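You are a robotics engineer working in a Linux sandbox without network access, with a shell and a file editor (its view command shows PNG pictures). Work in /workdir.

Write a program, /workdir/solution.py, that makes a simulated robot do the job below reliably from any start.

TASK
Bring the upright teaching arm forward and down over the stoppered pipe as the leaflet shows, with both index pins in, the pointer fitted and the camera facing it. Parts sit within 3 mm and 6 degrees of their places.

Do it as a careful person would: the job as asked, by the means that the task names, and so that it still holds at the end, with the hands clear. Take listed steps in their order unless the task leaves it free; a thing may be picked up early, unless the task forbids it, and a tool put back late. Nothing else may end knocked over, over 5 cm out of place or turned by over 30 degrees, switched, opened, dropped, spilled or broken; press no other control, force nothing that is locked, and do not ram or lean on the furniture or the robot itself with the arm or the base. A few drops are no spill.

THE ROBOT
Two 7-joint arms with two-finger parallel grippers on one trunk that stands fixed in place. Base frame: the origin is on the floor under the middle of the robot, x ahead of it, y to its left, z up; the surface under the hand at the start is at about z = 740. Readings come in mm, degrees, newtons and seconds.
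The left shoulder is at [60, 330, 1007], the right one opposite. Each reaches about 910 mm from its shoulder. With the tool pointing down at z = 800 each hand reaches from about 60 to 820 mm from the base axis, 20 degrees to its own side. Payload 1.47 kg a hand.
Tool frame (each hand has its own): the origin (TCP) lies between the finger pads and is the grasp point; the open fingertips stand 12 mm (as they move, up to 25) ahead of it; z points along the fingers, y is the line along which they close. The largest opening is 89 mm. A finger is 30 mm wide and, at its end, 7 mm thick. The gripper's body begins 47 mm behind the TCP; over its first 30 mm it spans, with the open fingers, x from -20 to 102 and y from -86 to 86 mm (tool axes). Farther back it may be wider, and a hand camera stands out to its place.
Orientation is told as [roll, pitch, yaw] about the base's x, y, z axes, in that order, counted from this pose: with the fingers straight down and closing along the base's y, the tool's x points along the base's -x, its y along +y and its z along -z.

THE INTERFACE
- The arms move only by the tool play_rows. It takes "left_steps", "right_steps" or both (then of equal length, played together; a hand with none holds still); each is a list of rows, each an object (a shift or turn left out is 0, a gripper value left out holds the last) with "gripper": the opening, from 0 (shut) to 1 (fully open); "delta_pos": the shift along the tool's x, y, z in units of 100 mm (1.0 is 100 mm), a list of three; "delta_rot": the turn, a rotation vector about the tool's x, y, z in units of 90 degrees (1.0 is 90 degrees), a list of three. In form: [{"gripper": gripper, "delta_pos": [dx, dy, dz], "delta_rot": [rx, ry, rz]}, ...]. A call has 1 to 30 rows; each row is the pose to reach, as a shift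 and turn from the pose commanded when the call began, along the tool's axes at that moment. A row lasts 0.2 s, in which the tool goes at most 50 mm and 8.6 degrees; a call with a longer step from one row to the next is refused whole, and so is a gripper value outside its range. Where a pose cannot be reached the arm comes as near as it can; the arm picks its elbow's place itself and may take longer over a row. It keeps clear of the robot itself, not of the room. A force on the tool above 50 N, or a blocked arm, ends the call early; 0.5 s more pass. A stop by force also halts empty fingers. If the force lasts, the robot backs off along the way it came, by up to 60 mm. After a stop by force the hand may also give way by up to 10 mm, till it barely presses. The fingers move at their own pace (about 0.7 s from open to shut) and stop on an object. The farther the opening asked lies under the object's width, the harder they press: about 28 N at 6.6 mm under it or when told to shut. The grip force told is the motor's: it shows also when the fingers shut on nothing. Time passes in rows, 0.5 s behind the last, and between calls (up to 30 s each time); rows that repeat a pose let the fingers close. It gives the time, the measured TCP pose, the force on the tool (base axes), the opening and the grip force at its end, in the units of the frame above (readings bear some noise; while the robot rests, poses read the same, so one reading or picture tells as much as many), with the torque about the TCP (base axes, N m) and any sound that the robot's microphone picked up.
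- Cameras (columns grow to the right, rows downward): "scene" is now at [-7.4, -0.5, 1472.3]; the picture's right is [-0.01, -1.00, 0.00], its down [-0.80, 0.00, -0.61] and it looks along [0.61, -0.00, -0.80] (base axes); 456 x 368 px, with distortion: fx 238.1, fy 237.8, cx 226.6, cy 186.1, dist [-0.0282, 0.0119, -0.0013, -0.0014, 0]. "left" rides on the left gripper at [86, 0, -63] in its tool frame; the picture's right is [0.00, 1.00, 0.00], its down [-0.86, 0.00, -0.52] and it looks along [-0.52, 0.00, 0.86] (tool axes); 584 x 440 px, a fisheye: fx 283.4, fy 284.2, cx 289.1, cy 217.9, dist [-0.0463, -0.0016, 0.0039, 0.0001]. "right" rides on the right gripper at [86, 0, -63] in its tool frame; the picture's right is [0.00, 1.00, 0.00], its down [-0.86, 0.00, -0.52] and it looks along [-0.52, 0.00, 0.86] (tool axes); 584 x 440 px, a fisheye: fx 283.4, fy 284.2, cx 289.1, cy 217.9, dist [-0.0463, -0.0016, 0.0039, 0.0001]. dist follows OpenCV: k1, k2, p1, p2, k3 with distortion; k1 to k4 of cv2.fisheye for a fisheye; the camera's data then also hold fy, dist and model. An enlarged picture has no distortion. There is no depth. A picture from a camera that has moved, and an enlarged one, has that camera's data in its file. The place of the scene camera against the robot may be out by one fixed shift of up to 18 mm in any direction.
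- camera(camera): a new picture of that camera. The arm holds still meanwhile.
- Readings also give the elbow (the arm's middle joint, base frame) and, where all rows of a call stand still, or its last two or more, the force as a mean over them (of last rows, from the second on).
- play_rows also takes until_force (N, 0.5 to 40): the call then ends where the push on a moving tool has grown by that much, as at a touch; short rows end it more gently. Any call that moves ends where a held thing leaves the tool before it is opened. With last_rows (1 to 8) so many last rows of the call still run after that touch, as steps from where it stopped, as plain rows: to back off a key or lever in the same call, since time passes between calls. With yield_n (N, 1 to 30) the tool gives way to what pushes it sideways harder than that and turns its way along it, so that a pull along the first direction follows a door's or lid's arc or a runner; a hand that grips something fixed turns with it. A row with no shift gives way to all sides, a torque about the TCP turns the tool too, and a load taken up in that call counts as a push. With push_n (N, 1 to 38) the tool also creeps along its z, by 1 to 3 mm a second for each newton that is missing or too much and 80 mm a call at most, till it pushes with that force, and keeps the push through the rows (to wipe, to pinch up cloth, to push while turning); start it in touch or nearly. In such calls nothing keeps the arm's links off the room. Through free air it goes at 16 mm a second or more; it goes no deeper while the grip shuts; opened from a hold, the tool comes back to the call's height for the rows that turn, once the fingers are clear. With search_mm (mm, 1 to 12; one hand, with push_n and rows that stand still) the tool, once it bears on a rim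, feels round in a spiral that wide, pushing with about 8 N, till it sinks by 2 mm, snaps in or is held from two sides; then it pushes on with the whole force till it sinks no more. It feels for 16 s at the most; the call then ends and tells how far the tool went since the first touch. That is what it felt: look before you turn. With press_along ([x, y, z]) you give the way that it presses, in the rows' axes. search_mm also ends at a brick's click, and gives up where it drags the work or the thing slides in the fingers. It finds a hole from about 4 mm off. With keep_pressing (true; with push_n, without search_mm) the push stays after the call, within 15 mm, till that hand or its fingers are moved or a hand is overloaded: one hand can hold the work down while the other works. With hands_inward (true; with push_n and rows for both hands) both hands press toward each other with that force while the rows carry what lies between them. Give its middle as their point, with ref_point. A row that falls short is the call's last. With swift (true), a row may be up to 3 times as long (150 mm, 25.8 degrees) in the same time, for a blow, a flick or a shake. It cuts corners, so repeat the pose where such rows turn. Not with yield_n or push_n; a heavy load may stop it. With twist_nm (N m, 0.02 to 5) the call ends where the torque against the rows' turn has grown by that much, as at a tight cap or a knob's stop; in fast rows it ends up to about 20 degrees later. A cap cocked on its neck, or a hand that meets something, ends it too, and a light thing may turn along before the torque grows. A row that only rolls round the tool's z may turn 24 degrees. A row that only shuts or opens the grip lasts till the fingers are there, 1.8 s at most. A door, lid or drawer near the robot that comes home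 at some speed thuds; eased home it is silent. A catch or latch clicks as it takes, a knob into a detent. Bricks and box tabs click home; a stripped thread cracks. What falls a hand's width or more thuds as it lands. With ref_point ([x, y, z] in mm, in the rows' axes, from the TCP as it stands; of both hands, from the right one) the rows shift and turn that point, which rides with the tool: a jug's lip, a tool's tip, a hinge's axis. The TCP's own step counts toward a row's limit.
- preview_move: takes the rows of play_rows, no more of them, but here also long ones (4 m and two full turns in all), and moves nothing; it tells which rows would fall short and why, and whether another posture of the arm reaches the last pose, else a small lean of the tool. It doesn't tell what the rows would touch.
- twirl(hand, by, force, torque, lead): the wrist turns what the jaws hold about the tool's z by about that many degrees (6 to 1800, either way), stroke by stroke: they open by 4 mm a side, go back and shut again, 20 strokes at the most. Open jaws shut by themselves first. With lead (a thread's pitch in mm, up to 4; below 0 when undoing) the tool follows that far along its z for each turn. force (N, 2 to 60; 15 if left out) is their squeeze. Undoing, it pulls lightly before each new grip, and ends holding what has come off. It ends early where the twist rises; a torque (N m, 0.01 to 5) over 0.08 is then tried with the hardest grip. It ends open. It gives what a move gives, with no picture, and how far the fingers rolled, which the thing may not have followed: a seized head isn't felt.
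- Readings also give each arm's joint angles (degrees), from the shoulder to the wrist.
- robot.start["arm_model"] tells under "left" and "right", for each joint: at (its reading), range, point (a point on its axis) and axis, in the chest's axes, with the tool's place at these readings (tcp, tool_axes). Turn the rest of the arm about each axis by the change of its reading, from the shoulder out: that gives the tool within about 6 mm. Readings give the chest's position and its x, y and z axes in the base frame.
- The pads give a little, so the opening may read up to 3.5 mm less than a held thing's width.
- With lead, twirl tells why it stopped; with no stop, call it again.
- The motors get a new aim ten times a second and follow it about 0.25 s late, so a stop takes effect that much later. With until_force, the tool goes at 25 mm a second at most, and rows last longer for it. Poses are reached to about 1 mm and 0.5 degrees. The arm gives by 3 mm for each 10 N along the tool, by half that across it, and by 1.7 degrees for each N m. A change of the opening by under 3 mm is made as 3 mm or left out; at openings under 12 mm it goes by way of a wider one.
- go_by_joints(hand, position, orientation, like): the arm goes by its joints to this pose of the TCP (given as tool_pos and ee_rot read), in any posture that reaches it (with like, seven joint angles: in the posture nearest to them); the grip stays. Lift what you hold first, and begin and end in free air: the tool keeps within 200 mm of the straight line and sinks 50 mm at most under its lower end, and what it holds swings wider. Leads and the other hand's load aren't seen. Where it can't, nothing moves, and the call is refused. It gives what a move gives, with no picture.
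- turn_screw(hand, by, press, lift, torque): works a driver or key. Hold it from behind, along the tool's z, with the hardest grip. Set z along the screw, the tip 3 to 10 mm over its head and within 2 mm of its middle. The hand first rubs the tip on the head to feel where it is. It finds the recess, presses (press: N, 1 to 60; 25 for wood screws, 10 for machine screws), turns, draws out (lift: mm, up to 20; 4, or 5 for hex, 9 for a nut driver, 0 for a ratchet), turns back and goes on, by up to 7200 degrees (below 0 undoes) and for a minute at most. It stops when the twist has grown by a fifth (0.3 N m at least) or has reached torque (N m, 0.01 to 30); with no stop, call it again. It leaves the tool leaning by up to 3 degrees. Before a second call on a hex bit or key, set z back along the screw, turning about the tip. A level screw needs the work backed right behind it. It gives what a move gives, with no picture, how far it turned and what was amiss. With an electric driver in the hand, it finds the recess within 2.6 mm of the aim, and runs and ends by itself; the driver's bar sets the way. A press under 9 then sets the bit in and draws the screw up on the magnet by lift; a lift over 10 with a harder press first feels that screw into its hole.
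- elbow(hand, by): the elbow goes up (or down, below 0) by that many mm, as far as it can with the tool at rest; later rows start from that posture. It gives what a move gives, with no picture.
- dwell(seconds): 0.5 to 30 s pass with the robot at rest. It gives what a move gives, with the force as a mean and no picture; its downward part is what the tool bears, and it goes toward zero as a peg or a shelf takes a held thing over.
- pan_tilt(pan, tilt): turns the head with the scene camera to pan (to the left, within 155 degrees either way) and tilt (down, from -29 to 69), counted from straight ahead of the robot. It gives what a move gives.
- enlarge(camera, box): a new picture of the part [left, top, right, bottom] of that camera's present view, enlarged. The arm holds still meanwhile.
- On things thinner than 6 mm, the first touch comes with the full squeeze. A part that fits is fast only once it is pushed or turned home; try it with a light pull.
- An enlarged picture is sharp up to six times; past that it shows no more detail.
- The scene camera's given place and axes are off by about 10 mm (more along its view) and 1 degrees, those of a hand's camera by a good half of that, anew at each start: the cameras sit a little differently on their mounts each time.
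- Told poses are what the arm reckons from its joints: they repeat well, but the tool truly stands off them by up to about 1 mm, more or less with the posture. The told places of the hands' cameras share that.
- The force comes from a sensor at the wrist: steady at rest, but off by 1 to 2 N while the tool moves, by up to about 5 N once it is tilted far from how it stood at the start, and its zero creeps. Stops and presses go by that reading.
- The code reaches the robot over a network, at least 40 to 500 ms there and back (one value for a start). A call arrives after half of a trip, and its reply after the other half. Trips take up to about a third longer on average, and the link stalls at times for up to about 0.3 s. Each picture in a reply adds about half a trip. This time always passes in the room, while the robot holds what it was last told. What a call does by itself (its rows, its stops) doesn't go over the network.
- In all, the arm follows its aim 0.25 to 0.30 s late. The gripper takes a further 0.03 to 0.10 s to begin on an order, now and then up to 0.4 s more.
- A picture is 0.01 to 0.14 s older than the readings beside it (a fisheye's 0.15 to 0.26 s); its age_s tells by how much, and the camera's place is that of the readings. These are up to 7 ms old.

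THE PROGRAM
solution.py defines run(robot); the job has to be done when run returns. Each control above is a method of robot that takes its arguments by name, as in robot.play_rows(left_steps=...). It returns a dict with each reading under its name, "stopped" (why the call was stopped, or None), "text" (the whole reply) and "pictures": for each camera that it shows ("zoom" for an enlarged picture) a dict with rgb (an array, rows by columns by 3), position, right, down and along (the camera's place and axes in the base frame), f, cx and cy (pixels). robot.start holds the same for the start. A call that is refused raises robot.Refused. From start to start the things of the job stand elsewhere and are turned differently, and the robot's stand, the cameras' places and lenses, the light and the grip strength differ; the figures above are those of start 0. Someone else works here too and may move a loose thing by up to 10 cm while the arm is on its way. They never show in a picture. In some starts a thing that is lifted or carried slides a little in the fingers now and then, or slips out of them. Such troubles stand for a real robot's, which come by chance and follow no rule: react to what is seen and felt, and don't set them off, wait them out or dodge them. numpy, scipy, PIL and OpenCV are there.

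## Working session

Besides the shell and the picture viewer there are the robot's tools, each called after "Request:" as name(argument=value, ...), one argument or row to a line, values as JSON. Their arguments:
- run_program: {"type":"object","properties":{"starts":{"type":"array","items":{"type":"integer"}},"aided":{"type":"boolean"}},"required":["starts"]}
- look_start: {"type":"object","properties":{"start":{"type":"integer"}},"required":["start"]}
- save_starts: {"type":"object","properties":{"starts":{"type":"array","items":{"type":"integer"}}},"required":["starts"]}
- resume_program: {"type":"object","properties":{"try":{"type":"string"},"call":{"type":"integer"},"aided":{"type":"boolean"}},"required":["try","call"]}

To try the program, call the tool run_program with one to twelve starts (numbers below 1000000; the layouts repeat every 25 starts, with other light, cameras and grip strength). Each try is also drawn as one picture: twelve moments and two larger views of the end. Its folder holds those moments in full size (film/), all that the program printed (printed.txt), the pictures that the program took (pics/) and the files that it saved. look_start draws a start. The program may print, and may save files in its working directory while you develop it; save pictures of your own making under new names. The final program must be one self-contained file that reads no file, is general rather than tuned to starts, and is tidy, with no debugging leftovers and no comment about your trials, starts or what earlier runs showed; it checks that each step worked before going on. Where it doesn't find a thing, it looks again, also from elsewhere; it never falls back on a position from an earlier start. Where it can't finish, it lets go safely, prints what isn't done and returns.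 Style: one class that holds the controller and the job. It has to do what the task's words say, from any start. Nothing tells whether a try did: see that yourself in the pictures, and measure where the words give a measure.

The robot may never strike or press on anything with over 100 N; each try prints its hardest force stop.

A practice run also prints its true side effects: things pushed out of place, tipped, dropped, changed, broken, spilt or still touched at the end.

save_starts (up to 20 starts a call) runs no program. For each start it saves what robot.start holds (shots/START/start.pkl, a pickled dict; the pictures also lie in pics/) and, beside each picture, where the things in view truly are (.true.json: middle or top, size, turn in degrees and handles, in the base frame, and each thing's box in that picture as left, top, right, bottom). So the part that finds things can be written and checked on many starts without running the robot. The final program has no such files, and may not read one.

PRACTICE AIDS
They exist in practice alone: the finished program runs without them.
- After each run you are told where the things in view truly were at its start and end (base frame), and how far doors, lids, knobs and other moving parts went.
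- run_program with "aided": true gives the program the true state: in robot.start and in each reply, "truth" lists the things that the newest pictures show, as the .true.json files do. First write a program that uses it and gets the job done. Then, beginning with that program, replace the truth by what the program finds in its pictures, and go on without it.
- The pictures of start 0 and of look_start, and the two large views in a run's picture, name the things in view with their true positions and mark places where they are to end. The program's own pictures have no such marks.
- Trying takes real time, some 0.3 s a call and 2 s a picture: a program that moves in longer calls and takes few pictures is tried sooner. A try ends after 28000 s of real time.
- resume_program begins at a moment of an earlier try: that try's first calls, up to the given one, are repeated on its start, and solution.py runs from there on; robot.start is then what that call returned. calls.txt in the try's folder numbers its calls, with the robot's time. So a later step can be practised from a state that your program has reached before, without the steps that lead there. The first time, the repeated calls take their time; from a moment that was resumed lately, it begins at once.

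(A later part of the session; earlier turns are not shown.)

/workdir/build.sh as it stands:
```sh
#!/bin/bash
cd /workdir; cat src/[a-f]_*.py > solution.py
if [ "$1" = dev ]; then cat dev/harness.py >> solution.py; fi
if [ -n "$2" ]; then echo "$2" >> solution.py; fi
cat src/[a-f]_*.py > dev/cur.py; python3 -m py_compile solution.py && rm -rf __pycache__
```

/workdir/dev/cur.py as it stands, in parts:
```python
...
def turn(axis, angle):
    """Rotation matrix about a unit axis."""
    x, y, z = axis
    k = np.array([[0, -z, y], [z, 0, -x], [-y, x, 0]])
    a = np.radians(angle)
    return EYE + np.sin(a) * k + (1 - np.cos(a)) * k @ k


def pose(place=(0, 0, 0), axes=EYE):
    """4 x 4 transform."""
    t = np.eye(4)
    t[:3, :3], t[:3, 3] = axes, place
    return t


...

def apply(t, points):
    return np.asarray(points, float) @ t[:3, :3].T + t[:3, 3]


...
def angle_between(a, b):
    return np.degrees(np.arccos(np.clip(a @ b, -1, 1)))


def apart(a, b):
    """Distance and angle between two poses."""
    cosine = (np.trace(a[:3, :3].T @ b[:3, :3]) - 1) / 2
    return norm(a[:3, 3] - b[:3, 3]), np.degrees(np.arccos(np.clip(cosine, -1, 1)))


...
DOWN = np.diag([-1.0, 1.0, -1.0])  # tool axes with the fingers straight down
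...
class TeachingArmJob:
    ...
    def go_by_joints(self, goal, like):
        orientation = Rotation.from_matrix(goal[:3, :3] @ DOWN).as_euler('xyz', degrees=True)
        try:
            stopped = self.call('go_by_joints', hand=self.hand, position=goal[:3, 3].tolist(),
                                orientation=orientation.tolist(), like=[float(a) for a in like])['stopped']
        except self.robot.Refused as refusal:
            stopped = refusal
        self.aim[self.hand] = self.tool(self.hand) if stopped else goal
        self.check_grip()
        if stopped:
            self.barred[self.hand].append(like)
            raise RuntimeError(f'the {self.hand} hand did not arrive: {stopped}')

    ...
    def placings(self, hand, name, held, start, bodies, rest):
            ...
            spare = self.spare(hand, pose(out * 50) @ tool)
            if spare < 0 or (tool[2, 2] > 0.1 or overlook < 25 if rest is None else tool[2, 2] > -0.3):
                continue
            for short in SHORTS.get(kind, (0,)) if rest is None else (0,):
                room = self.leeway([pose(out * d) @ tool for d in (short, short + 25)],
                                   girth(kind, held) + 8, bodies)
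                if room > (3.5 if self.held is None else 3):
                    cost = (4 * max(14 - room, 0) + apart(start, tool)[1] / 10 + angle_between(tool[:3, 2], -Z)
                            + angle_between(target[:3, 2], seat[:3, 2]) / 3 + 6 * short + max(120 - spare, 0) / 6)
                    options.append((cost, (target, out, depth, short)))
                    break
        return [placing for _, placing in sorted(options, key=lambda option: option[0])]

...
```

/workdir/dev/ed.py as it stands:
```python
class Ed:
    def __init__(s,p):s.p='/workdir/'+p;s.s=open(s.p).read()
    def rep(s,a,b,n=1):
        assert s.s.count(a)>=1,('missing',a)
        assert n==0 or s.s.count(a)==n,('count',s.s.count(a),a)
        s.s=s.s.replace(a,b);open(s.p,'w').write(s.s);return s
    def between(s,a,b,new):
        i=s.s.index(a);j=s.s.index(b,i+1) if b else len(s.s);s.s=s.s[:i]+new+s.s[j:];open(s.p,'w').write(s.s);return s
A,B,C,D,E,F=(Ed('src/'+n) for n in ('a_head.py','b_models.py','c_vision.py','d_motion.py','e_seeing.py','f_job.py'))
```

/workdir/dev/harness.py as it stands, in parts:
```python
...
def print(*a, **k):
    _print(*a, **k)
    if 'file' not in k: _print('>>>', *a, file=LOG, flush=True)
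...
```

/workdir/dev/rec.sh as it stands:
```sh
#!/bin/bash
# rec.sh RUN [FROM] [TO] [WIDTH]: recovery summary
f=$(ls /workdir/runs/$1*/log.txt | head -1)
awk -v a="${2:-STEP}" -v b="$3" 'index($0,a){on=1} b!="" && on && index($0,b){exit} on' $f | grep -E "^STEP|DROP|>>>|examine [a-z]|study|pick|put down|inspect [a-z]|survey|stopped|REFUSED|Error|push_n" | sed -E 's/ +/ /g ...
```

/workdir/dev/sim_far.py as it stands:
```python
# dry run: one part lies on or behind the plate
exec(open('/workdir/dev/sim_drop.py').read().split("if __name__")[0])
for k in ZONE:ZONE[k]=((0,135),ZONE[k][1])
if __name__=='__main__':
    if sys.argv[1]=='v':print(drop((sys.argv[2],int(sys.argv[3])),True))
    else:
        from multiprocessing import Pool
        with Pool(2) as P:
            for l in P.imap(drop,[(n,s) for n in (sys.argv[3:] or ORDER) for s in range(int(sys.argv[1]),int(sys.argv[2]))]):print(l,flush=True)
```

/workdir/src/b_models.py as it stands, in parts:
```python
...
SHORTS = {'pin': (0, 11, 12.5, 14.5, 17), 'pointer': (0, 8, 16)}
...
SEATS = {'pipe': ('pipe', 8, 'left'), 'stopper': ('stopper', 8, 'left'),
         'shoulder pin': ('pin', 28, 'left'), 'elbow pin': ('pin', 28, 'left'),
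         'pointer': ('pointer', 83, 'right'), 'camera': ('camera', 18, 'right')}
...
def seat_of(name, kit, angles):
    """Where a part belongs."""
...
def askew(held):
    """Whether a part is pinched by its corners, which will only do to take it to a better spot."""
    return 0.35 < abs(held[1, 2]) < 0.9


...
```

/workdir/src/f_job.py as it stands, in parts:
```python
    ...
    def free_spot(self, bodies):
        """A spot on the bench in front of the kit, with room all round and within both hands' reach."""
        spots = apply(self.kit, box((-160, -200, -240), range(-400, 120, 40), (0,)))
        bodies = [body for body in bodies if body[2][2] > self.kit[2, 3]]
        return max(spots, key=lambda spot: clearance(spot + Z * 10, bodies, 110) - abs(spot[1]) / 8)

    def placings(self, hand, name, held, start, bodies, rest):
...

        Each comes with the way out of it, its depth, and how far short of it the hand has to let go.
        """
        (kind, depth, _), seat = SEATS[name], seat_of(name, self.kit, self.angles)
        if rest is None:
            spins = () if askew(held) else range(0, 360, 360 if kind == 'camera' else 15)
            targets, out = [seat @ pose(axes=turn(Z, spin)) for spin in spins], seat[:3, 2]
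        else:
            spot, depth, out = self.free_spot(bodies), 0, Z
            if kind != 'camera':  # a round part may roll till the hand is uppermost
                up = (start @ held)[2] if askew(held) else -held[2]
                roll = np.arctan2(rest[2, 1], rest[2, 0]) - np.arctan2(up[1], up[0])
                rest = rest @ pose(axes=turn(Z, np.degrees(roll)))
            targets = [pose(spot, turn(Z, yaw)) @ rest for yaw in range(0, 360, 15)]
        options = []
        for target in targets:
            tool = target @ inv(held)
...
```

```bash
cd /workdir; export OMP_NUM_THREADS=1; python3 - <<'X'
exec(open('dev/ed.py').read())
F.rep('''+ angle_between(target[:3, 2], seat[:3, 2]) / 3 + 6 * short''','''+ 60 * abs(target - seat)[0, 2] + 6 * short''')
A.rep('''def apply(t, points):''','''def bearings(axes):
    """Roll, pitch and yaw of a rotation matrix."""
    yaw = np.degrees(np.arctan2(axes[1, 0], axes[0, 0]))
    rest = turn(Z, -yaw) @ axes
    return [*np.degrees(np.arctan2((-rest[1, 2], -rest[2, 0]), (rest[1, 1], rest[0, 0]))).tolist(), float(yaw)]


def apply(t, points):''')
D.rep('''        orientation = Rotation.from_matrix(goal[:3, :3] @ DOWN).as_euler('xyz', degrees=True)
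''','')
D.rep('''orientation=orientation.tolist(), like=''','''orientation=bearings(goal[:3, :3] @ DOWN), like=''')
X
./build.sh; python3 - <<'X'
exec(open('/workdir/dev/cur.py').read())
e=0
for R in list(Rotation.random(200).as_matrix())+[turn(Z,a)@turn(Y,p)@turn(X,b) for p in (90,-90,89.9999) for a in (0,33) for b in (0,50)]:
    r,p,y=bearings(R);e=max(e,abs(turn(Z,y)@turn(Y,p)@turn(X,r)-R).max());assert abs(p)<=90.0001
print(e)
X
(time python3 dev/sim_drop.py 0 10) > /tmp/drop1.txt 2>&1; cut -c1-150 /tmp/drop1.txt
```

```text
5.828670879282072e-16
pipe/0 p0/0 (15,85) ax[0.0, 0.0] 5s pipe:l-7 | OK 
pipe/1 p90/0 (-132,69) ax[0.0, -1.0] 1s pipe:l60 | OK 
pipe/2 p0/0 (-34,-60) ax[0.0, 0.0] 5s pipe:l-7 | OK 
pipe/3 p0/0 (-37,112) ax[0.0, 0.0] 3s pipe:l0 | OK 
pipe/4 p90/0 (-205,-148) ax[-0.7, -0.7] 1s pipe:l-40at | OK 
pipe/5 p0/0 (-191,-279) ax[0.0, 0.0] 2s pipe:l0 | OK 
pipe/6 p0/0 (-192,110) ax[0.0, 0.0] 1s pipe:l0 | OK 
pipe/7 p90/0 (68,-76) ax[0.6, -0.8] 48s pipe:r60te down pipe:l-40at | OK 
pipe/8 p90/0 (-62,-185) ax[-0.6, 0.8] 1s pipe:l-20at | OK 
pipe/9 p90/0 (-161,-211) ax[0.7, 0.7] 4s pipe:l-20 down pipe:l0 | OK 
stopper/0 p180/0 (-101,-60) ax[0.0, -0.0] 24s stop:l60 down stop:l60 | OK 
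stopper/1 p90/0 (32,-123) ax[0.4, 0.9] 3s stop:l0a | OK 
stopper/2 p0/0 (-54,-221) ax[0.0, 0.0] 4s stop:l7 | OK 
stopper/3 p60/0 (-86,115) ax[-0.7, -0.5] 1s stop:l60 | OK 
stopper/4 p90/0 (-182,-271) ax[0.6, 0.8] 1s stop:l-40t | OK 
stopper/5 p180/0 (-21,-75) ax[-0.0, 0.0] 16s stop:l60 down stop:l60 | OK 
stopper/6 p60/0 (-49,-190) ax[-0.9, -0.0] 1s stop:l60 | OK 
stopper/7 p0/0 (-151,-21) ax[0.0, 0.0] 2s stop:l7 | OK 
stopper/8 p180/0 (-105,-217) ax[0.0, 0.0] 33s stop:l60 down stop:l-20 | OK 
stopper/9 p60/0 (-38,-219) ax[0.2, -0.8] 2s stop:l20 | OK 
shoulder pin/0 p90/0 (-183,-31) ax[-1.0, 0.1] 1s shou:l0 | OK 
shoulder pin/1 p90/0 (-60,0) ax[-0.5, -0.9] 3s shou:l-35a | OK 
shoulder pin/2 p90/0 (-137,-25) ax[0.1, -1.0] 2s shou:l0 | OK 
shoulder pin/3 p90/0 (-179,-17) ax[-0.8, -0.6] 1s shou:l0 | OK 
shoulder pin/4 p90/0 (-141,-169) ax[0.6, 0.8] 2s shou:l0 | OK 
shoulder pin/5 p90/0 (-180,37) ax[-0.9, 0.3] 1s shou:l0 | OK 
shoulder pin/6 p90/0 (-170,-105) ax[-0.9, 0.4] 2s shou:l0 | OK 
shoulder pin/7 p90/0 (-159,20) ax[1.0, -0.2] 2s shou:l7 short11 | OK 
shoulder pin/8 p90/0 (-162,36) ax[0.8, -0.6] 1s shou:l0 | OK 
shoulder pin/9 p90/0 (-158,63) ax[-0.6, 0.8] 1s shou:l0 | OK 
elbow pin/0 p90/0 (-66,-177) ax[0.4, 0.9] 13s elbo:l-7 down elbo:l0 short12.5 | OK 
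elbow pin/1 p90/0 (-165,-76) ax[0.8, -0.7] 2s elbo:l0 short12.5 | OK 
elbow pin/2 p90/0 (-115,-148) ax[0.7, 0.8] 3s elbo:l0at short17 | OK 
elbow pin/3 p90/0 (16,-192) ax[-0.9, -0.3] 6s elbo:r-15e down elbo:l0 short12.5 | OK 
elbow pin/4 p90/0 (-91,-37) ax[0.2, -1.0] 7s elbo:l0ae down elbo:l0 short12.5 | OK 
elbow pin/5 p90/0 (-54,23) ax[0.2, -1.0] 7s elbo:l35a down elbo:l0 short12.5 | OK 
elbow pin/6 p90/0 (-13,-77) ax[-1.0, -0.2] 3s elbo:l-35a | OK 
elbow pin/7 p90/0 (-198,-67) ax[-0.2, -1.0] 1s elbo:l0 short12.5 | OK 
elbow pin/8 p90/0 (-113,-155) ax[0.8, -0.5] 2s elbo:l0 short12.5 | OK 
elbow pin/9 p90/0 (-56,-86) ax[-0.8, -0.6] 4s elbo:l-7a short17 | OK 
pointer/0 p86/0 (-148,-216) ax[0.7, 0.7] 2s poin:r0 | OK 
pointer/1 p86/0 (38,-145) ax[0.7, -0.7] 6s pointer:none study pointer:none | FAIL the pointer lies out of reach 
pointer/2 p86/0 (-2,-224) ax[0.2, 1.0] 7s poin:r0t down poin:r-20 | OK 
pointer/3 p86/0 (-97,-268) ax[0.7, 0.7] 2s poin:r0 | OK 
pointer/4 p86/0 (-159,-317) ax[-0.6, 0.8] 2s poin:r60 | OK 
pointer/5 p86/0 (-130,-318) ax[-0.4, -0.9] 3s poin:r60 | OK 
pointer/6 p86/0 (-8,-127) ax[0.5, -0.9] 7s pointer:none study pointer:none | FAIL the pointer lies out of reach 
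pointer/7 p86/0 (72,-351) ax[-0.9, 0.5] 2s poin:r-20a | OK 
pointer/8 p86/0 (-86,-196) ax[0.1, -1.0] 6s poin:r60ak down poin:r-20 | OK 
pointer/9 p86/0 (-92,-218) ax[0.4, 0.9] 6s poin:r20a down poin:r-20 | OK 
camera/0 p69/270 (-203,-291) ax[0.5, 0.8] 2s came:r-40 down came:r0 | OK 
camera/1 p90/0 (-184,-173) ax[-0.8, -0.6] 3s came:l40 down came:r0 | OK 
camera/2 p180/0 (-123,-214) ax[-0.0, -0.0] 6s came:l-40at down came:r60 down came:r0 | OK 
camera/3 p69/270 (-167,-252) ax[0.8, -0.4] 2s came:r60 down came:r0 | OK 
camera/4 p69/90 (-204,-354) ax[0.8, 0.5] 2s came:r40 down came:r0 | OK 
camera/5 p90/0 (-115,-241) ax[-1.0, 0.1] 2s came:r40 down came:r0 | OK 
camera/6 p90/0 (79,-306) ax[1.0, -0.3] 4s came:r0 down came:r60 down came:r0 | OK 
camera/7 p180/0 (-193,-275) ax[-0.0, 0.0] 6s came:l-40at down came:r60 down came:r0 | OK 
camera/8 p69/270 (-85,-150) ax[-0.0, -0.9] 3s came:r60 down came:r0 | OK 
camera/9 p69/270 (-56,-239) ax[0.8, -0.4] 2s came:r40 down came:r0 | OK 

real	2m32.492s
user	5m0.868s
sys	0m0.267s
```

```bash
cd /workdir; export OMP_NUM_THREADS=1; python3 - <<'X'
exec(open('dev/ed.py').read())
F.between('''        (kind, depth, _), seat = SEATS[name], seat_of(name, self.kit, self.angles)
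        if rest is None:''','''            for short in SHORTS''','''        (kind, depth, side), seat = SEATS[name], seat_of(name, self.kit, self.angles)
        if rest is None:
            spins = () if askew(held) else range(0, 360, 360 if kind == 'camera' else 15)
            targets, out = [seat @ pose(axes=turn(Z, spin)) for spin in spins], seat[:3, 2]
            flattest = 55 if kind == 'pointer' else 96  # from the side, the pointer's tip is not seen
        else:
            spot, depth, out, flattest = self.free_spot(bodies), 0, Z, 72
            if kind != 'camera':  # a round part may roll till the hand is uppermost
                up = (start @ held)[2] if askew(held) else -held[2]
                roll = np.arctan2(rest[2, 1], rest[2, 0]) - np.arctan2(up[1], up[0])
                rest = rest @ pose(axes=turn(Z, np.degrees(roll)))
            targets = [pose(spot, turn(Z, yaw)) @ rest for yaw in range(0, 360, 15)]
        options, handy = [], seat[:3, 2] if kind == 'pin' else Y if side == 'left' else -Y
        for target in targets:
            tool = target @ inv(held)
            overlook = ((tool @ self.eye[hand])[:3, 3] - target[:3, 3]) @ out - depth
            spare, lean = self.spare(hand, pose(out * 50) @ tool), angle_between(tool[:3, 2], -Z)
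            if spare < 0 or lean > flattest or rest is None and overlook < 25:
                continue
''')
F.between('''                    cost = (4 * max(14 - room, 0) + apart(start''','''                    options.append((cost, (target''','''                    cost = (4 * max(14 - room, 0) + apart(start, tool)[1] / 10 + lean + 6 * short
                            + angle_between(target[:3, 2], handy) / 2 + max(120 - spare, 0) / 6)
''')
X
./build.sh; (time python3 dev/sim_drop.py 0 16 pointer; python3 dev/sim_far.py 0 12 pointer pipe) > /tmp/drop1.txt 2>&1; cut -c1-150 /tmp/drop1.txt
```

```text
pointer/0 p86/0 (-148,-216) ax[0.7, 0.7] 8s poin:r20 down poin:r60 | OK 
pointer/1 p86/0 (38,-145) ax[0.7, -0.7] 6s pointer:none study pointer:none | FAIL the pointer lies out of reach 
pointer/2 p86/0 (-2,-224) ax[0.2, 1.0] 7s poin:r0t down poin:r60 | OK 
pointer/3 p86/0 (-97,-268) ax[0.7, 0.7] 19s poin:r20 down poin:r40 down poin:r40 down poin:r40 down | FAIL no grip on the pointer reaches its seat 
pointer/4 p86/0 (-159,-317) ax[-0.6, 0.8] 2s poin:r60 | OK 
pointer/5 p86/0 (-130,-318) ax[-0.4, -0.9] 2s poin:r60 | OK 
pointer/6 p86/0 (-8,-127) ax[0.5, -0.9] 7s pointer:none study pointer:none | FAIL the pointer lies out of reach 
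pointer/7 p86/0 (72,-351) ax[-0.9, 0.5] 5s poin:r40a down poin:r60 | OK 
pointer/8 p86/0 (-86,-196) ax[0.1, -1.0] 6s poin:r60ak down poin:r-40a | OK 
pointer/9 p86/0 (-92,-218) ax[0.4, 0.9] 6s poin:r20a down poin:r60 | OK 
pointer/10 p86/0 (3,-227) ax[-0.2, 1.0] 6s poin:r0t down poin:r60 | OK 
pointer/11 p86/0 (-63,-112) ax[0.9, 0.5] 21s poin:r-20 down poin:r40 down poin:r40 down poin:r40 down | FAIL no grip on the pointer reaches its seat 
pointer/12 p86/0 (-125,-295) ax[1.0, -0.3] 2s poin:r-40a | OK 
pointer/13 p86/0 (-71,-269) ax[0.1, 1.0] 8s poin:r-20 down poin:r60 | OK 
pointer/14 p86/0 (-92,-195) ax[0.2, 1.0] 7s poin:l-40k down poin:r60 | OK 
pointer/15 p86/0 (-130,-243) ax[-0.3, 1.0] 20s poin:r0 down poin:r40 down poin:r40 down poin:r40 down | FAIL no grip on the pointer reaches its seat 

real	1m16.263s
user	2m11.049s
sys	0m0.156s
pointer/0 p86/0 (10,-216) ax[0.7, 0.7] 6s poin:r0a down poin:r60 | OK 
pointer/1 p86/0 (83,-280) ax[-0.1, 1.0] 5s poin:r20ak down poin:r60 | OK 
pointer/2 p86/0 (86,-224) ax[0.2, 1.0] 3s pointer:none study pointer:none | FAIL the pointer lies out of reach 
pointer/3 p86/0 (47,-167) ax[0.8, -0.6] 25s poin:r-20atk down poin:r40 down poin:r40 down poin:r40 down | FAIL no grip on the pointer reaches its seat
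pointer/4 p86/0 (122,-377) ax[0.3, 1.0] 4s poin:r0at down poin:r60 | OK 
pointer/5 p86/0 (28,-317) ax[1.0, -0.2] 3s pointer:none study pointer:none | FAIL the pointer lies out of reach 
pointer/6 p86/0 (84,-170) ax[-0.1, 1.0] 3s pointer:none study pointer:none | FAIL the pointer lies out of reach 
pointer/7 p86/0 (10,-374) ax[-0.9, 0.4] 6s poin:r-20a down poin:r60 | OK 
pointer/8 p86/0 (58,-349) ax[1.0, 0.3] 6s poin:r0 down poin:r60 | OK 
pointer/9 p86/0 (13,-353) ax[-0.3, 0.9] 5s poin:r40k down poin:r60 | OK 
pointer/10 p86/0 (90,-227) ax[-0.2, 1.0] 12s poin:r40at down poin:r60 | OK 
pointer/11 p86/0 (82,-259) ax[-0.0, 1.0] 20s poin:r0 down poin:r40 down poin:r40 down poin:r40 down | FAIL no grip on the pointer reaches its seat 
pipe/0 p0/0 (109,85) ax[0.0, 0.0] 57s pipe:l0 | OK 
pipe/1 p90/0 (37,-178) ax[0.3, 0.9] 3s pipe:l0 down pipe:l60 | OK 
pipe/2 p90/0 (96,-93) ax[-0.4, 0.9] 11s pipe:l40ate down pipe:l60 down pipe:l0 | OK 
pipe/3 p0/0 (85,112) ax[0.0, 0.0] 24s pipe:l0 | OK 
pipe/4 p0/0 (110,46) ax[0.0, 0.0] 5s pipe:l35 | OK 
pipe/5 p90/0 (21,111) ax[0.8, 0.6] 3s pipe:l-20 down pipe:l0 | OK 
pipe/6 p0/0 (12,110) ax[0.0, 0.0] 3s pipe:l0 | OK 
pipe/7 p90/0 (88,-274) ax[-1.0, -0.2] 4s pipe:r-20at down pipe:l0 | OK 
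pipe/8 p90/0 (48,-44) ax[1.0, 0.1] 10s pipe:l-20ate down pipe:l-40at | OK 
pipe/9 p90/0 (38,-114) ax[-0.1, -1.0] 2s pipe:r60 | OK 
pipe/10 p0/0 (99,-96) ax[0.0, 0.0] 18s pipe:l35 | OK 
pipe/11 p90/0 (43,-123) ax[-0.9, -0.3] 3s pipe:l60 | OK 
```

```bash
cd /workdir; export OMP_NUM_THREADS=1; python3 - <<'X'
exec(open('dev/ed.py').read())
F.rep('''            flattest = 55 if kind == 'pointer' else 96  # from the side, the pointer's tip is not seen
''','')
F.rep('''spot, depth, out, flattest = self.free_spot(bodies), 0, Z, 72''','''spot, depth, out = self.free_spot(bodies), 0, Z''')
F.rep('''if spare < 0 or lean > flattest or rest is None and overlook < 25:''','''if spare < 0 or (lean > 96 or overlook < 25 if rest is None else lean > 72):''')
X
./build.sh; (time python3 dev/sim.py 0 1) 2>&1 | sed 's/ \^[0-9]*//g' | cut -c1-170
```

```text
0/0 18s cpu3 n250 pipe:l0 stop:l-7t shou:l0 elbo:l0 short12.5 poin:r0 came:l-40a down came:r0 | OK 
1/0 17s cpu2 n244 pipe:l0 stop:l0 shou:l0 elbo:l0 short12.5 poin:r0 came:r-20 down came:r0 | OK 
2/0 19s cpu3 n242 pipe:l0 stop:l7 shou:l0 elbo:l0 short12.5 poin:r0 came:r-20 down came:r0 | OK 
3/0 14s cpu2 n226 pipe:l0 stop:l7 shou:l0 elbo:l0at short17 poin:r0 came:r0 | OK 
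4/0 19s cpu3 n257 pipe:l0 stop:l0 shou:l0 elbo:l0 short12.5 poin:r0 came:r0 down came:r60 down came:r0 | OK 
5/0 16s cpu3 n225 pipe:l0 stop:l-7 shou:l0 elbo:l0 short12.5 poin:r0 came:r7 | OK 
6/0 16s cpu2 n253 pipe:l0 stop:l0 shou:l0 elbo:l0 short12.5 poin:r0 came:r20 down came:r60 down came:r0 | OK 
7/0 16s cpu2 n236 pipe:l0 stop:l7 shou:l0 elbo:l0 short12.5 poin:r0 came:r40a down came:r0 | OK 
8/0 17s cpu3 n239 pipe:l0 stop:l0 shou:l0 elbo:l0 short12.5 poin:r0 came:r40 down came:r0 | OK 
9/0 19s cpu3 n255 pipe:l0 stop:l-7 shou:l0 elbo:l0 short12.5 poin:r0 came:r0 down came:r60 down came:r0 | OK 
10/0 15s cpu1 n243 pipe:l0 stop:l0 shou:l0 elbo:l0 short12.5 poin:r0 came:r60 down came:r0 | OK 
11/0 14s cpu2 n230 pipe:l0 stop:l0 shou:l0at elbo:l0 short12.5 poin:r0 came:r0 | OK 
0/1 25s cpu6 n257 pipe:l0 stop:l0a shou:l0 elbo:l0 short12.5 poin:r0 came:r0 down came:r60 down came:r0 | OK 
1/1 19s cpu5 n244 pipe:l0 stop:l0 shou:l0 elbo:l0 short12.5 poin:r0 came:r60 down came:r0 | OK 
2/1 22s cpu4 n237 pipe:l0 stop:l-7 shou:l0 elbo:l0 short12.5 poin:r0 came:r40 down came:r0 | OK 
3/1 16s cpu4 n229 pipe:l0 stop:l7 shou:l0 elbo:l0 short12.5 poin:r0 came:r0 | OK 
4/1 24s cpu4 n259 pipe:l0 stop:l0 shou:l0 elbo:l0 short12.5 poin:r0 came:r0t down came:r60 down came:r0 | OK 
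5/1 19s cpu5 n233 pipe:l0 stop:l7 shou:l7 short11 elbo:l0 short12.5 poin:r0 came:r-7 | OK 
6/1 15s cpu2 n245 pipe:l0 stop:l0 shou:l0 elbo:l0 short12.5 poin:r0 came:r40 down came:r0 | OK 
7/1 15s cpu2 n234 pipe:l7 stop:l7 shou:l0 elbo:l0 short12.5 poin:r0 came:r40 down came:r0 | OK 
8/1 16s cpu2 n240 pipe:l0 stop:l0 shou:l0 elbo:l0 short12.5 poin:r0 came:r60 down came:r0 | OK 
9/1 33s cpu16 n244 pipe:l0 stop:l-7 shou:l0 elbo:l0 short12.5 poin:r0 came:r-20 down came:r0 | OK 
10/1 17s cpu2 n250 pipe:l0 stop:l0 shou:l0 elbo:l0 short12.5 poin:r0 came:l60 down came:r0 | OK 
11/1 16s cpu2 n234 pipe:l0 stop:l0 shou:l0t elbo:l0 short12.5 poin:r0 came:r0 | OK 

real	3m46.416s
user	7m17.503s
sys	0m0.171s
```

```bash
cd /workdir; export OMP_NUM_THREADS=1; python3 - <<'X'
exec(open('dev/ed.py').read())
F.between('''                    cost = (4 * max(12 - room, 0) + 60 / play''','''                    options.append((cost, ((across''','''                    cost = (4 * max(12 - room, 0) + 60 / play + abs(aside) + apart(self.aim[hand], tool)[1] / 20
                            + abs(tilt) * (2 if ready else 0.1) + 60 * abs(across @ axis) + 100 * askew(held))
                    if kind == 'pointer' and not ready:  # its tip is seen best if it points ahead
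                        cost += angle_between(held[:3, 2], -Z) / 2
''')
X
./build.sh; (time python3 dev/sim.py 0) 2>&1 | sed 's/ \^[0-9]*//g' | cut -c1-170;  ./build.sh dev "DROPS={'pointer':2,'elbow pin':1,'camera':1}"
```

```text
0/0 20s cpu3 n250 pipe:l0 stop:l-7t shou:l0 elbo:l0 short12.5 poin:r0 came:l-40a down came:r0 | OK 
1/0 19s cpu3 n244 pipe:l0 stop:l0 shou:l0 elbo:l0 short12.5 poin:r0 came:r-20 down came:r0 | OK 
2/0 21s cpu3 n242 pipe:l0 stop:l7 shou:l0 elbo:l0 short12.5 poin:r0 came:r-20 down came:r0 | OK 
3/0 15s cpu2 n226 pipe:l0 stop:l7 shou:l0 elbo:l0at short17 poin:r0 came:r0 | OK 
4/0 21s cpu3 n256 pipe:l0 stop:l0 shou:l0 elbo:l0 short12.5 poin:r0 came:r0 down came:r40 down came:r0 | OK 
5/0 18s cpu3 n225 pipe:l0 stop:l-7 shou:l0 elbo:l0 short12.5 poin:r0 came:r7 | OK 
6/0 18s cpu2 n254 pipe:l0 stop:l0 shou:l0 elbo:l0 short12.5 poin:r0 came:r0 down came:r40 down came:r0 | OK 
7/0 19s cpu3 n237 pipe:l0 stop:l7 shou:l0 elbo:l0 short12.5 poin:r0 came:r-20at down came:r0 | OK 
8/0 18s cpu3 n240 pipe:l0 stop:l0 shou:l0 elbo:l0 short12.5 poin:r0 came:r-20 down came:r0 | OK 
9/0 21s cpu3 n254 pipe:l0 stop:l-7 shou:l0 elbo:l0 short12.5 poin:r0 came:r0 down came:r40 down came:r0 | OK 
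10/0 17s cpu1 n244 pipe:l0 stop:l0 shou:l0 elbo:l0 short12.5 poin:r0 came:r-20 down came:r0 | OK 
11/0 16s cpu3 n230 pipe:l0 stop:l0 shou:l0at elbo:l0 short12.5 poin:r0 came:r0 | OK 

real	1m54.352s
user	3m42.038s
sys	0m0.182s
```

Request:
run_program(
  starts=[152,153,154,158],
  aided=true,
)

```text
start 152: the program ran to its end; ended at 1077 s after 642 calls; force stops 0; side effects: none; picture: runs/033_start152/film.png
truly, at the start (base frame, mm): index pin middle [469.0, -14.0, 748.0], turned -63.0 degrees; index pin middle [485.0, -78.0, 748.0], turned -65.0 degrees; practice pipe middle [654.0, 251.0, 758.0], turned -10.0 degrees; pipe stopper middle [619.0, 191.0, 748.0], turned -141.0 degrees; mast camera middle [466.0, -147.0, 752.0], turned -15.0 degrees; teach pointer middle [607.0, -319.0, 797.0], turned -70.0 degrees; teaching wrist middle [627.0, 60.0, 1039.0], turned to -0.0 degrees (shut -10.0, open 95.0); teaching forearm middle [657.0, 60.0, 973.0], turned to -0.0 degrees (shut -10.0, open 95.0); teaching upper arm middle [628.0, 60.0, 896.0], turned to -0.0 degrees (shut -10.0, open 55.0); tool holder middle [639.0, -307.0, 754.0], turned -70.0 degrees
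truly, at the end (base frame, mm): index pin middle [600.0, 41.0, 844.0], turned -91.0 degrees; index pin middle [634.0, -40.0, 895.0], turned -90.0 degrees; practice pipe middle [623.0, -104.0, 770.0], turned -51.0 degrees; pipe stopper middle [623.0, -104.0, 788.0], turned -177.0 degrees; mast camera middle [668.0, -154.0, 787.0], turned -90.0 degrees; teach pointer middle [654.0, -139.0, 759.0], turned 86.0 degrees
truly, parts that move: teaching wrist turns from -10 (shut) to 95 (open) degrees: -0 at the start, -0 to 72.1 on the way, 70 at the end; teaching forearm turns from -10 (shut) to 95 (open) degrees: -0 at the start, -0 to 72.4 on the way, 68.9 at the end; teaching upper arm turns from -10 (shut) to 55 (open) degrees: -0 at the start, -0 to 41.3 on the way, 40.3 at the end
Trying again: the pin slipped out of the fingers.
Trying again: the pointer slipped out of the fingers.
Trying again: the pointer slipped out of the fingers.
Trying again: the pointer slipped out of the fingers.
Trying again: the pointer slipped out of the fingers.
The pointer is not in its seat as it should be.
Trying again: the pointer lies out of reach.
STEP FAILED ('pointer',) the pointer lies out of reach
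Trying again: the camera slipped out of the fingers.
The teaching arm is set up.
real 514s, robot 1077s, 642 calls

start 153: the program ran to its end; ended at 587 s after 364 calls; force stops 0; side effects: none; picture: runs/033_start153/film.png
truly, at the start (base frame, mm): index pin middle [459.0, 42.0, 748.0], turned -119.0 degrees; index pin middle [475.0, -83.0, 748.0], turned -70.0 degrees; practice pipe middle [370.0, 104.0, 758.0], turned 161.0 degrees; pipe stopper middle [594.0, 295.0, 748.0], turned 26.0 degrees; mast camera middle [409.0, -151.0, 775.0], turned -79.0 degrees; teach pointer middle [514.0, -317.0, 797.0], turned -65.0 degrees; teaching wrist middle [627.0, 60.0, 1039.0], turned to -0.0 degrees (shut -10.0, open 95.0); teaching forearm middle [657.0, 60.0, 973.0], turned to -0.0 degrees (shut -10.0, open 95.0); teaching upper arm middle [628.0, 60.0, 896.0], turned to -0.0 degrees (shut -10.0, open 55.0); tool holder middle [545.0, -303.0, 754.0], turned -65.0 degrees
truly, at the end (base frame, mm): index pin middle [601.0, 40.0, 845.0], turned -90.0 degrees; index pin middle [634.0, -40.0, 895.0], turned -96.0 degrees; practice pipe middle [624.0, -105.0, 770.0], turned 146.0 degrees; pipe stopper middle [624.0, -105.0, 788.0], turned -4.0 degrees; mast camera middle [668.0, -154.0, 787.0], turned -89.0 degrees; teach pointer middle [623.0, -105.0, 853.0], turned 131.0 degrees
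truly, parts that move: teaching wrist turns from -10 (shut) to 95 (open) degrees: -0 at the start, -0 to 69.9 on the way, 69.9 at the end; teaching forearm turns from -10 (shut) to 95 (open) degrees: -0 at the start, -0 to 69.9 on the way, 69.9 at the end; teaching upper arm turns from -10 (shut) to 55 (open) degrees: -0 at the start, -0 to 40.3 on the way, 40.3 at the end
Trying again: the pin slipped out of the fingers.
Trying again: the pointer slipped out of the fingers.
The teaching arm is set up.
real 301s, robot 587s, 364 calls

start 154: the program ran to its end; ended at 626 s after 412 calls; force stops 0; side effects: none; picture: runs/033_start154/film.png
truly, at the start (base frame, mm): index pin middle [470.0, 94.0, 748.0], turned -104.0 degrees; index pin middle [498.0, 149.0, 748.0], turned -75.0 degrees; practice pipe middle [743.0, 239.0, 758.0], turned 9.0 degrees; pipe stopper middle [521.0, 260.0, 748.0], turned -2.0 degrees; mast camera middle [678.0, -209.0, 752.0], turned -3.0 degrees; teach pointer middle [530.0, -140.0, 797.0], turned -115.0 degrees; teaching wrist middle [627.0, 160.0, 1039.0], turned to -0.0 degrees (shut -10.0, open 95.0); teaching forearm middle [657.0, 160.0, 973.0], turned to -0.0 degrees (shut -10.0, open 95.0); teaching upper arm middle [628.0, 160.0, 896.0], turned to -0.0 degrees (shut -10.0, open 55.0); tool holder middle [560.0, -154.0, 754.0], turned -115.0 degrees
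truly, at the end (base frame, mm): index pin middle [634.0, 61.0, 895.0], turned 86.0 degrees; index pin middle [600.0, 140.0, 845.0], turned -90.0 degrees; practice pipe middle [622.0, -4.0, 770.0], turned 13.0 degrees; pipe stopper middle [622.0, -5.0, 788.0], turned -3.0 degrees; mast camera middle [373.0, -65.0, 752.0], turned -66.0 degrees; teach pointer middle [544.0, -194.0, 747.0], turned -112.0 degrees; tool holder middle [560.0, -154.0, 754.0], turned -115.0 degrees; teaching wrist middle [627.0, -6.0, 867.0], turned to 70.7 degrees (shut -10.0, open 95.0); teaching forearm middle [657.0, 51.0, 893.0], turned to 69.1 degrees (shut -10.0, open 95.0); teaching upper arm middle [628.0, 112.0, 879.0], turned to 40.1 degrees (shut -10.0, open 55.0); arm leaflet middle [857.0, -43.0, 873.0], turned -86.0 degrees; green hose plug middle [510.0, -485.0, 747.0], turned 90.0 degrees
truly, parts that move: teaching wrist turns from -10 (shut) to 95 (open) degrees: -0 at the start, -0 to 70.7 on the way, 70.7 at the end; teaching forearm turns from -10 (shut) to 95 (open) degrees: -0 at the start, -0 to 71.6 on the way, 69.1 at the end; teaching upper arm turns from -10 (shut) to 55 (open) degrees: -0 at the start, -0 to 40.6 on the way, 40.1 at the end
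Trying again: the pin slipped out of the fingers.
Trying again: the pointer slipped out of the fingers.
The fingers missed the pointer.
Trying again: the pointer lies out of reach.
Trying again: the pointer lies out of reach.
Trying again: the pointer lies out of reach.
Trying again: the pointer lies out of reach.
STEP FAILED ('pointer',) the pointer lies out of reach
Trying again: the camera slipped out of the fingers.
Traceback (most recent call last):
  File "solution.py", line 1887, in run
    job.work()
    ~~~~~~~~^^
  File "solution.py", line 1757, in work
    self.persist(*steps[0][1:])
    ~~~~~~~~~~~~^^^^^^^^^^^^^^^
  File "solution.py", line 1867, in persist
    try: return super().persist(step, *a)
                ~~~~~~~~~~~~~~~^^^^^^^^^^
  File "solution.py", line 1737, in persist
    return step(*arguments)
  File "solution.py", line 1632, in install
    self.feed(name, self.bring(name))
                    ~~~~~~~~~~^^^^^^
  File "solution.py", line 1489, in bring
    self.fetch(name)
    ~~~~~~~~~~^^^^^^
  File "solution.py", line 1342, in fetch
    studied = self.study(kind, place)
  File "solution.py", line 1831, in study
    if self.studies > 5: raise SystemError('too many studies')
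                         ^^^^^^^^^^^^^^^^^^^^^^^^^^^^^^^^^^^^^
SystemError: too many studies

real 339s, robot 626s, 412 calls

start 158: the program ran to its end; ended at 729 s after 469 calls; force stops 0; side effects: none; picture: runs/033_start158/film.png
truly, at the start (base frame, mm): index pin middle [502.0, 132.0, 748.0], turned -73.0 degrees; index pin middle [501.0, -4.0, 748.0], turned -86.0 degrees; practice pipe middle [433.0, 217.0, 758.0], turned -171.0 degrees; pipe stopper middle [544.0, 260.0, 748.0], turned -153.0 degrees; mast camera middle [508.0, -184.0, 752.0], turned -98.0 degrees; teach pointer middle [605.0, -119.0, 797.0], turned -90.0 degrees; teaching wrist middle [627.0, 160.0, 1039.0], turned to -0.0 degrees (shut -10.0, open 95.0); teaching forearm middle [657.0, 160.0, 973.0], turned to -0.0 degrees (shut -10.0, open 95.0); teaching upper arm middle [628.0, 160.0, 896.0], turned to -0.0 degrees (shut -10.0, open 55.0); tool holder middle [639.0, -119.0, 754.0], turned -90.0 degrees
truly, at the end (base frame, mm): index pin middle [601.0, 140.0, 845.0], turned -90.0 degrees; index pin middle [634.0, 61.0, 895.0], turned 97.0 degrees; practice pipe middle [623.0, -5.0, 770.0], turned -172.0 degrees; pipe stopper middle [623.0, -5.0, 788.0], turned -153.0 degrees; mast camera middle [508.0, -184.0, 752.0], turned -98.0 degrees; teach pointer middle [678.0, -31.0, 759.0], turned 83.0 degrees; yellow hose plug middle [468.0, -509.0, 747.0], turned 90.0 degrees
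truly, parts that move: teaching wrist turns from -10 (shut) to 95 (open) degrees: -0 at the start, -0 to 72 on the way, 70.2 at the end; teaching forearm turns from -10 (shut) to 95 (open) degrees: -0 at the start, -0 to 70.2 on the way, 68.9 at the end; teaching upper arm turns from -10 (shut) to 55 (open) degrees: -0 at the start, -0 to 41.2 on the way, 40 at the end
The fingers missed the pipe.
Trying again: the pin slipped out of the fingers.
Trying again: the pointer slipped out of the fingers.
Traceback (most recent call last):
  File "solution.py", line 1887, in run
    job.work()
    ~~~~~~~~^^
  File "solution.py", line 1757, in work
    self.persist(*steps[0][1:])
    ~~~~~~~~~~~~^^^^^^^^^^^^^^^
  File "solution.py", line 1867, in persist
    try: return super().persist(step, *a)
                ~~~~~~~~~~~~~~~^^^^^^^^^^
  File "solution.py", line 1737, in persist
    return step(*arguments)
  File "solution.py", line 1632, in install
    self.feed(name, self.bring(name))
                    ~~~~~~~~~~^^^^^^
  File "solution.py", line 1489, in bring
    self.fetch(name)
    ~~~~~~~~~~^^^^^^
  File "solution.py", line 1333, in fetch
    studied = self.study(kind, place)
  File "solution.py", line 1831, in study
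    if self.studies > 5: raise SystemError('too many studies')
                         ^^^^^^^^^^^^^^^^^^^^^^^^^^^^^^^^^^^^^
SystemError: too many studies

real 344s, robot 729s, 469 calls
```

```bash
cd /workdir; for s in 152 154 158; do echo == $s; dev/rec.sh 033_start$s "STEP install pointer" "STEP true_up" 170 | grep -v survey | head -42; done
```

```text
== 152
STEP install pointer call 361
 pick pointer 'right' [0 1 0] 0 0 40 0.7s
 examine pointer share 0.79 pics [365] [607.1 -317.3 797.2] tilt 1 [0 0] TRUE [[607 -319 797] -70 1]
 DROP pointer from [616.5 -226 855.6] pace 37
>>> Trying again: the pointer slipped out of the fingers.
 pick pointer 'right' [-0.7 0.7 0 ] 0 -12 28 4.2s
 examine pointer share 0.64 pics [380] [647.7 -261.5 747.7] tilt 86 [1 0.2] TRUE [[647 -262 747] 100 86]
 pick pointer 'right' [-0.7 0.8 0 ] 0 -12 34.8859042004966 2.2s
 examine pointer share 0.58 pics [383] [647.9 -261.2 747.7] tilt 86 [1 0.2] TRUE [[647 -262 747] 100 86]
 DROP pointer from [495.7 -247.7 802.3] pace 28
>>> Trying again: the pointer slipped out of the fingers.
 pick pointer 'right' [-0.5 -0.9 0 ] 60 8 24 2.2s
 examine pointer share 0.55 pics [400] [486.2 -211 747.8] tilt 86 [-0.9 0.5] TRUE [[486 -212 747] 62 86]
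 study pointer [450.2 -193.7 750.5]
 examine pointer share 0.71 pics [404 409 413] [486.1 -212.2 748.9] tilt 88 [-0.9 0.5] TRUE [[486 -212 747] 62 86]
 pick pointer 'right' [0.5 0.9 0 ] -20 0 23.898520649166798 1.6s
 examine pointer share 0.61 pics [416] [487.1 -211.3 748.8] tilt 87 [-0.9 0.5] TRUE [[486 -212 747] 62 86]
 #422 t694 go r 0 [477.1 -237.2 847.8] [-2 15 -79] F [0.4 -0.5 0.5] op 0 dJ3 stopped right hand: the held thing left the tool; the commanded pose is now the measured one 
>>> Trying again: the pointer slipped out of the fingers.
 pick pointer 'right' [1  0.3 0 ] -40 -12 28.000000000000004 1.4s
 examine pointer share 0.77 pics [428] [470.1 -246.5 747.6] tilt 86 [-0.2 1 ] TRUE [[469 -246 747] -150 86]
 #433 t714 pl r 8 [462 -210.2 831.7] [0 -40 -78] F [0.2 -0.5 0.3] op 0 stopped in row 8 right hand: the held thing left the tool; the commanded pose is now the measured o
>>> Trying again: the pointer slipped out of the fingers.
 pick pointer 'right' [1  0.3 0 ] -20 0 29.000000000000004 1.3s
 examine pointer share 0.68 pics [439] [471.6 -250.6 747.8] tilt 86 [-0.2 1 ] TRUE [[471 -251 747] -13 86]
 #455 t756 pl r 11 {uf4} [616.9 -127.1 927 ] [-1 52 -105] F [0 -1.5 -0.3] op 17.7 TOUCH11
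>>> The pointer is not in its seat as it should be.
 inspect pointer None TRUE [[654 -139 759] 86 86] [40.3 72.4 72.1]
 pick pointer 'right' [-0.3 1  0 ] 0 -8 24.000000000000007 2.6s
 examine pointer share 0.48 pics [473] [661.4 -137.6 747.7] tilt 86 [1 0.1] TRUE [[654 -139 759] 86 86]
 study pointer [708.7 -136.1 750.5]
 examine pointer share 0.36 pics [479] [685.7 -131 745.5] tilt 87 [0.9 0.5] TRUE [[654 -139 759] 86 86]
 pick pointer None 1.7s
>>> Trying again: the pointer lies out of reach.
 pick pointer None 2.0s
 study pointer [704.1 -130.3 750.5]
 examine pointer share 0.00 pics [] [662.7 -130.3 747.6] tilt 86 [1 0] TRUE [[654 -139 759] 86 86]
 pick pointer None 1.8s
 study pointer [699.2 -136.9 750.5]
 examine pointer share 0.52 pics [503] [659.5 -138.3 751.9] tilt 85 [1 0.1] TRUE [[654 -139 759] 86 86]
 pick pointer None 2.1s
>>> STEP FAILED 'pointer' the pointer lies out of reach
== 154
STEP install pointer call 250
 pick pointer 'right' [0 1 0] 0 0 40 0.8s
 examine pointer share 0.75 pics [253] [530.3 -140.3 796.4] tilt 0 [0 0] TRUE [[530 -140 797] -115 1]
 DROP pointer from [626.2 -36.3 908.5] pace 20
>>> Trying again: the pointer slipped out of the fingers.
 pick pointer 'right' [1  0.3 0 ] 40 -12 34.88495338162713 3.2s
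 examine pointer share 0.60 pics [269] [551.9 -202.8 746.6] tilt 86 [0.9 -0.4] TRUE [[552 -203 747] -113 86]
>>> The fingers missed the pointer.
 study pointer [589.4 -220.3 749.8]
 examine pointer share 0.83 pics [280 285 289] [543.5 -195.3 747.4] tilt 86 [0.9 -0.4] TRUE [[544 -194 747] -112 86]
 pick pointer None 1.7s
>>> Trying again: the pointer lies out of reach.
 pick pointer 'right' [1 0 0] 40 -12 34.88495338162713 2.3s
 examine pointer share 0.47 pics [295] [542.4 -199 746.8] tilt 86 [1 -0.3] TRUE [[544 -194 747] -112 86]
 study pointer [581.8 -210.3 749.8]
 examine pointer share 0.83 pics [300 305 309] [543.6 -195.2 746.8] tilt 86 [0.9 -0.4] TRUE [[544 -194 747] -112 86]
 pick pointer None 1.4s
>>> Trying again: the pointer lies out of reach.
 pick pointer 'right' [1 0 0] 40 -12 34.88495338162713 2.3s
 examine pointer share 0.49 pics [315] [542 -199.2 746.9] tilt 86 [1 -0.3] TRUE [[544 -194 747] -112 86]
 study pointer [582.3 -210.6 749.8]
 examine pointer share 0.63 pics [320 325 329] [542.6 -196.8 750.3] tilt 90 [0.9 -0.3] TRUE [[544 -194 747] -112 86]
 pick pointer None 1.6s
>>> Trying again: the pointer lies out of reach.
 pick pointer 'right' [-1  0.2 0 ] -20 0 46.88495338162713 2.2s
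 examine pointer share 0.48 pics [336] [547.1 -187.3 747.2] tilt 86 [0.8 -0.5] TRUE [[544 -194 747] -112 86]
 study pointer [581.8 -210.8 749.8]
 examine pointer share 0.71 pics [340 345 349] [543.6 -195.4 747.2] tilt 86 [0.9 -0.4] TRUE [[544 -194 747] -112 86]
 pick pointer None 1.5s
>>> Trying again: the pointer lies out of reach.
 pick pointer 'right' [1  -0.1 0 ] 40 0 48.6520608033068 2.6s
 examine pointer share 0.46 pics [355] [542 -199.1 746.9] tilt 86 [1 -0.3] TRUE [[544 -194 747] -112 86]
 study pointer [582.1 -210.6 749.8]
 examine pointer share 0.60 pics [360 365 369] [542.6 -196.8 750.5] tilt 90 [0.9 -0.3] TRUE [[544 -194 747] -112 86]
 pick pointer None 1.9s
>>> STEP FAILED 'pointer' the pointer lies out of reach
== 158
STEP install pointer call 349
 pick pointer 'right' [0 1 0] 0 0 40 1.1s
 examine pointer share 0.79 pics [352] [604.6 -118.8 796.4] tilt 1 [0 0] TRUE [[605 -119 797] -90 1]
 DROP pointer from [625.5 -67 908.8] pace 20
>>> Trying again: the pointer slipped out of the fingers.
 pick pointer None 2.4s
 study pointer [716.5 -22.5 749.8]
 examine pointer share 0.00 pics [] [756.5 -11.8 746.9] tilt 86 [-1 -0.3] TRUE [[678 -31 759] 83 102]
 pick pointer None 2.5s
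 study pointer [716.9 -20.7 749.8]
 examine pointer share 0.00 pics [] [681 -41.4 746.9] tilt 86 [0.9 0.5] TRUE [[678 -31 759] 83 102]
 pick pointer None 2.6s
 study pointer [717 -20.5 749.8]
 examine pointer share 0.00 pics [] [677 -31.2 746.9] tilt 86 [1 0.3] TRUE [[678 -31 759] 83 102]
 pick pointer None 1.9s
 study pointer [716.6 -20.2 749.8]
 examine pointer share 0.00 pics [] [676.6 -30.9 746.9] tilt 86 [1 0.3] TRUE [[678 -31 759] 83 102]
 pick pointer None 1.7s
 studied = self.studykind place
 File "solution.py" line 1831 in study
 if self.studies > 5: raise SystemError'too many studies'
SystemError: too many studies
```

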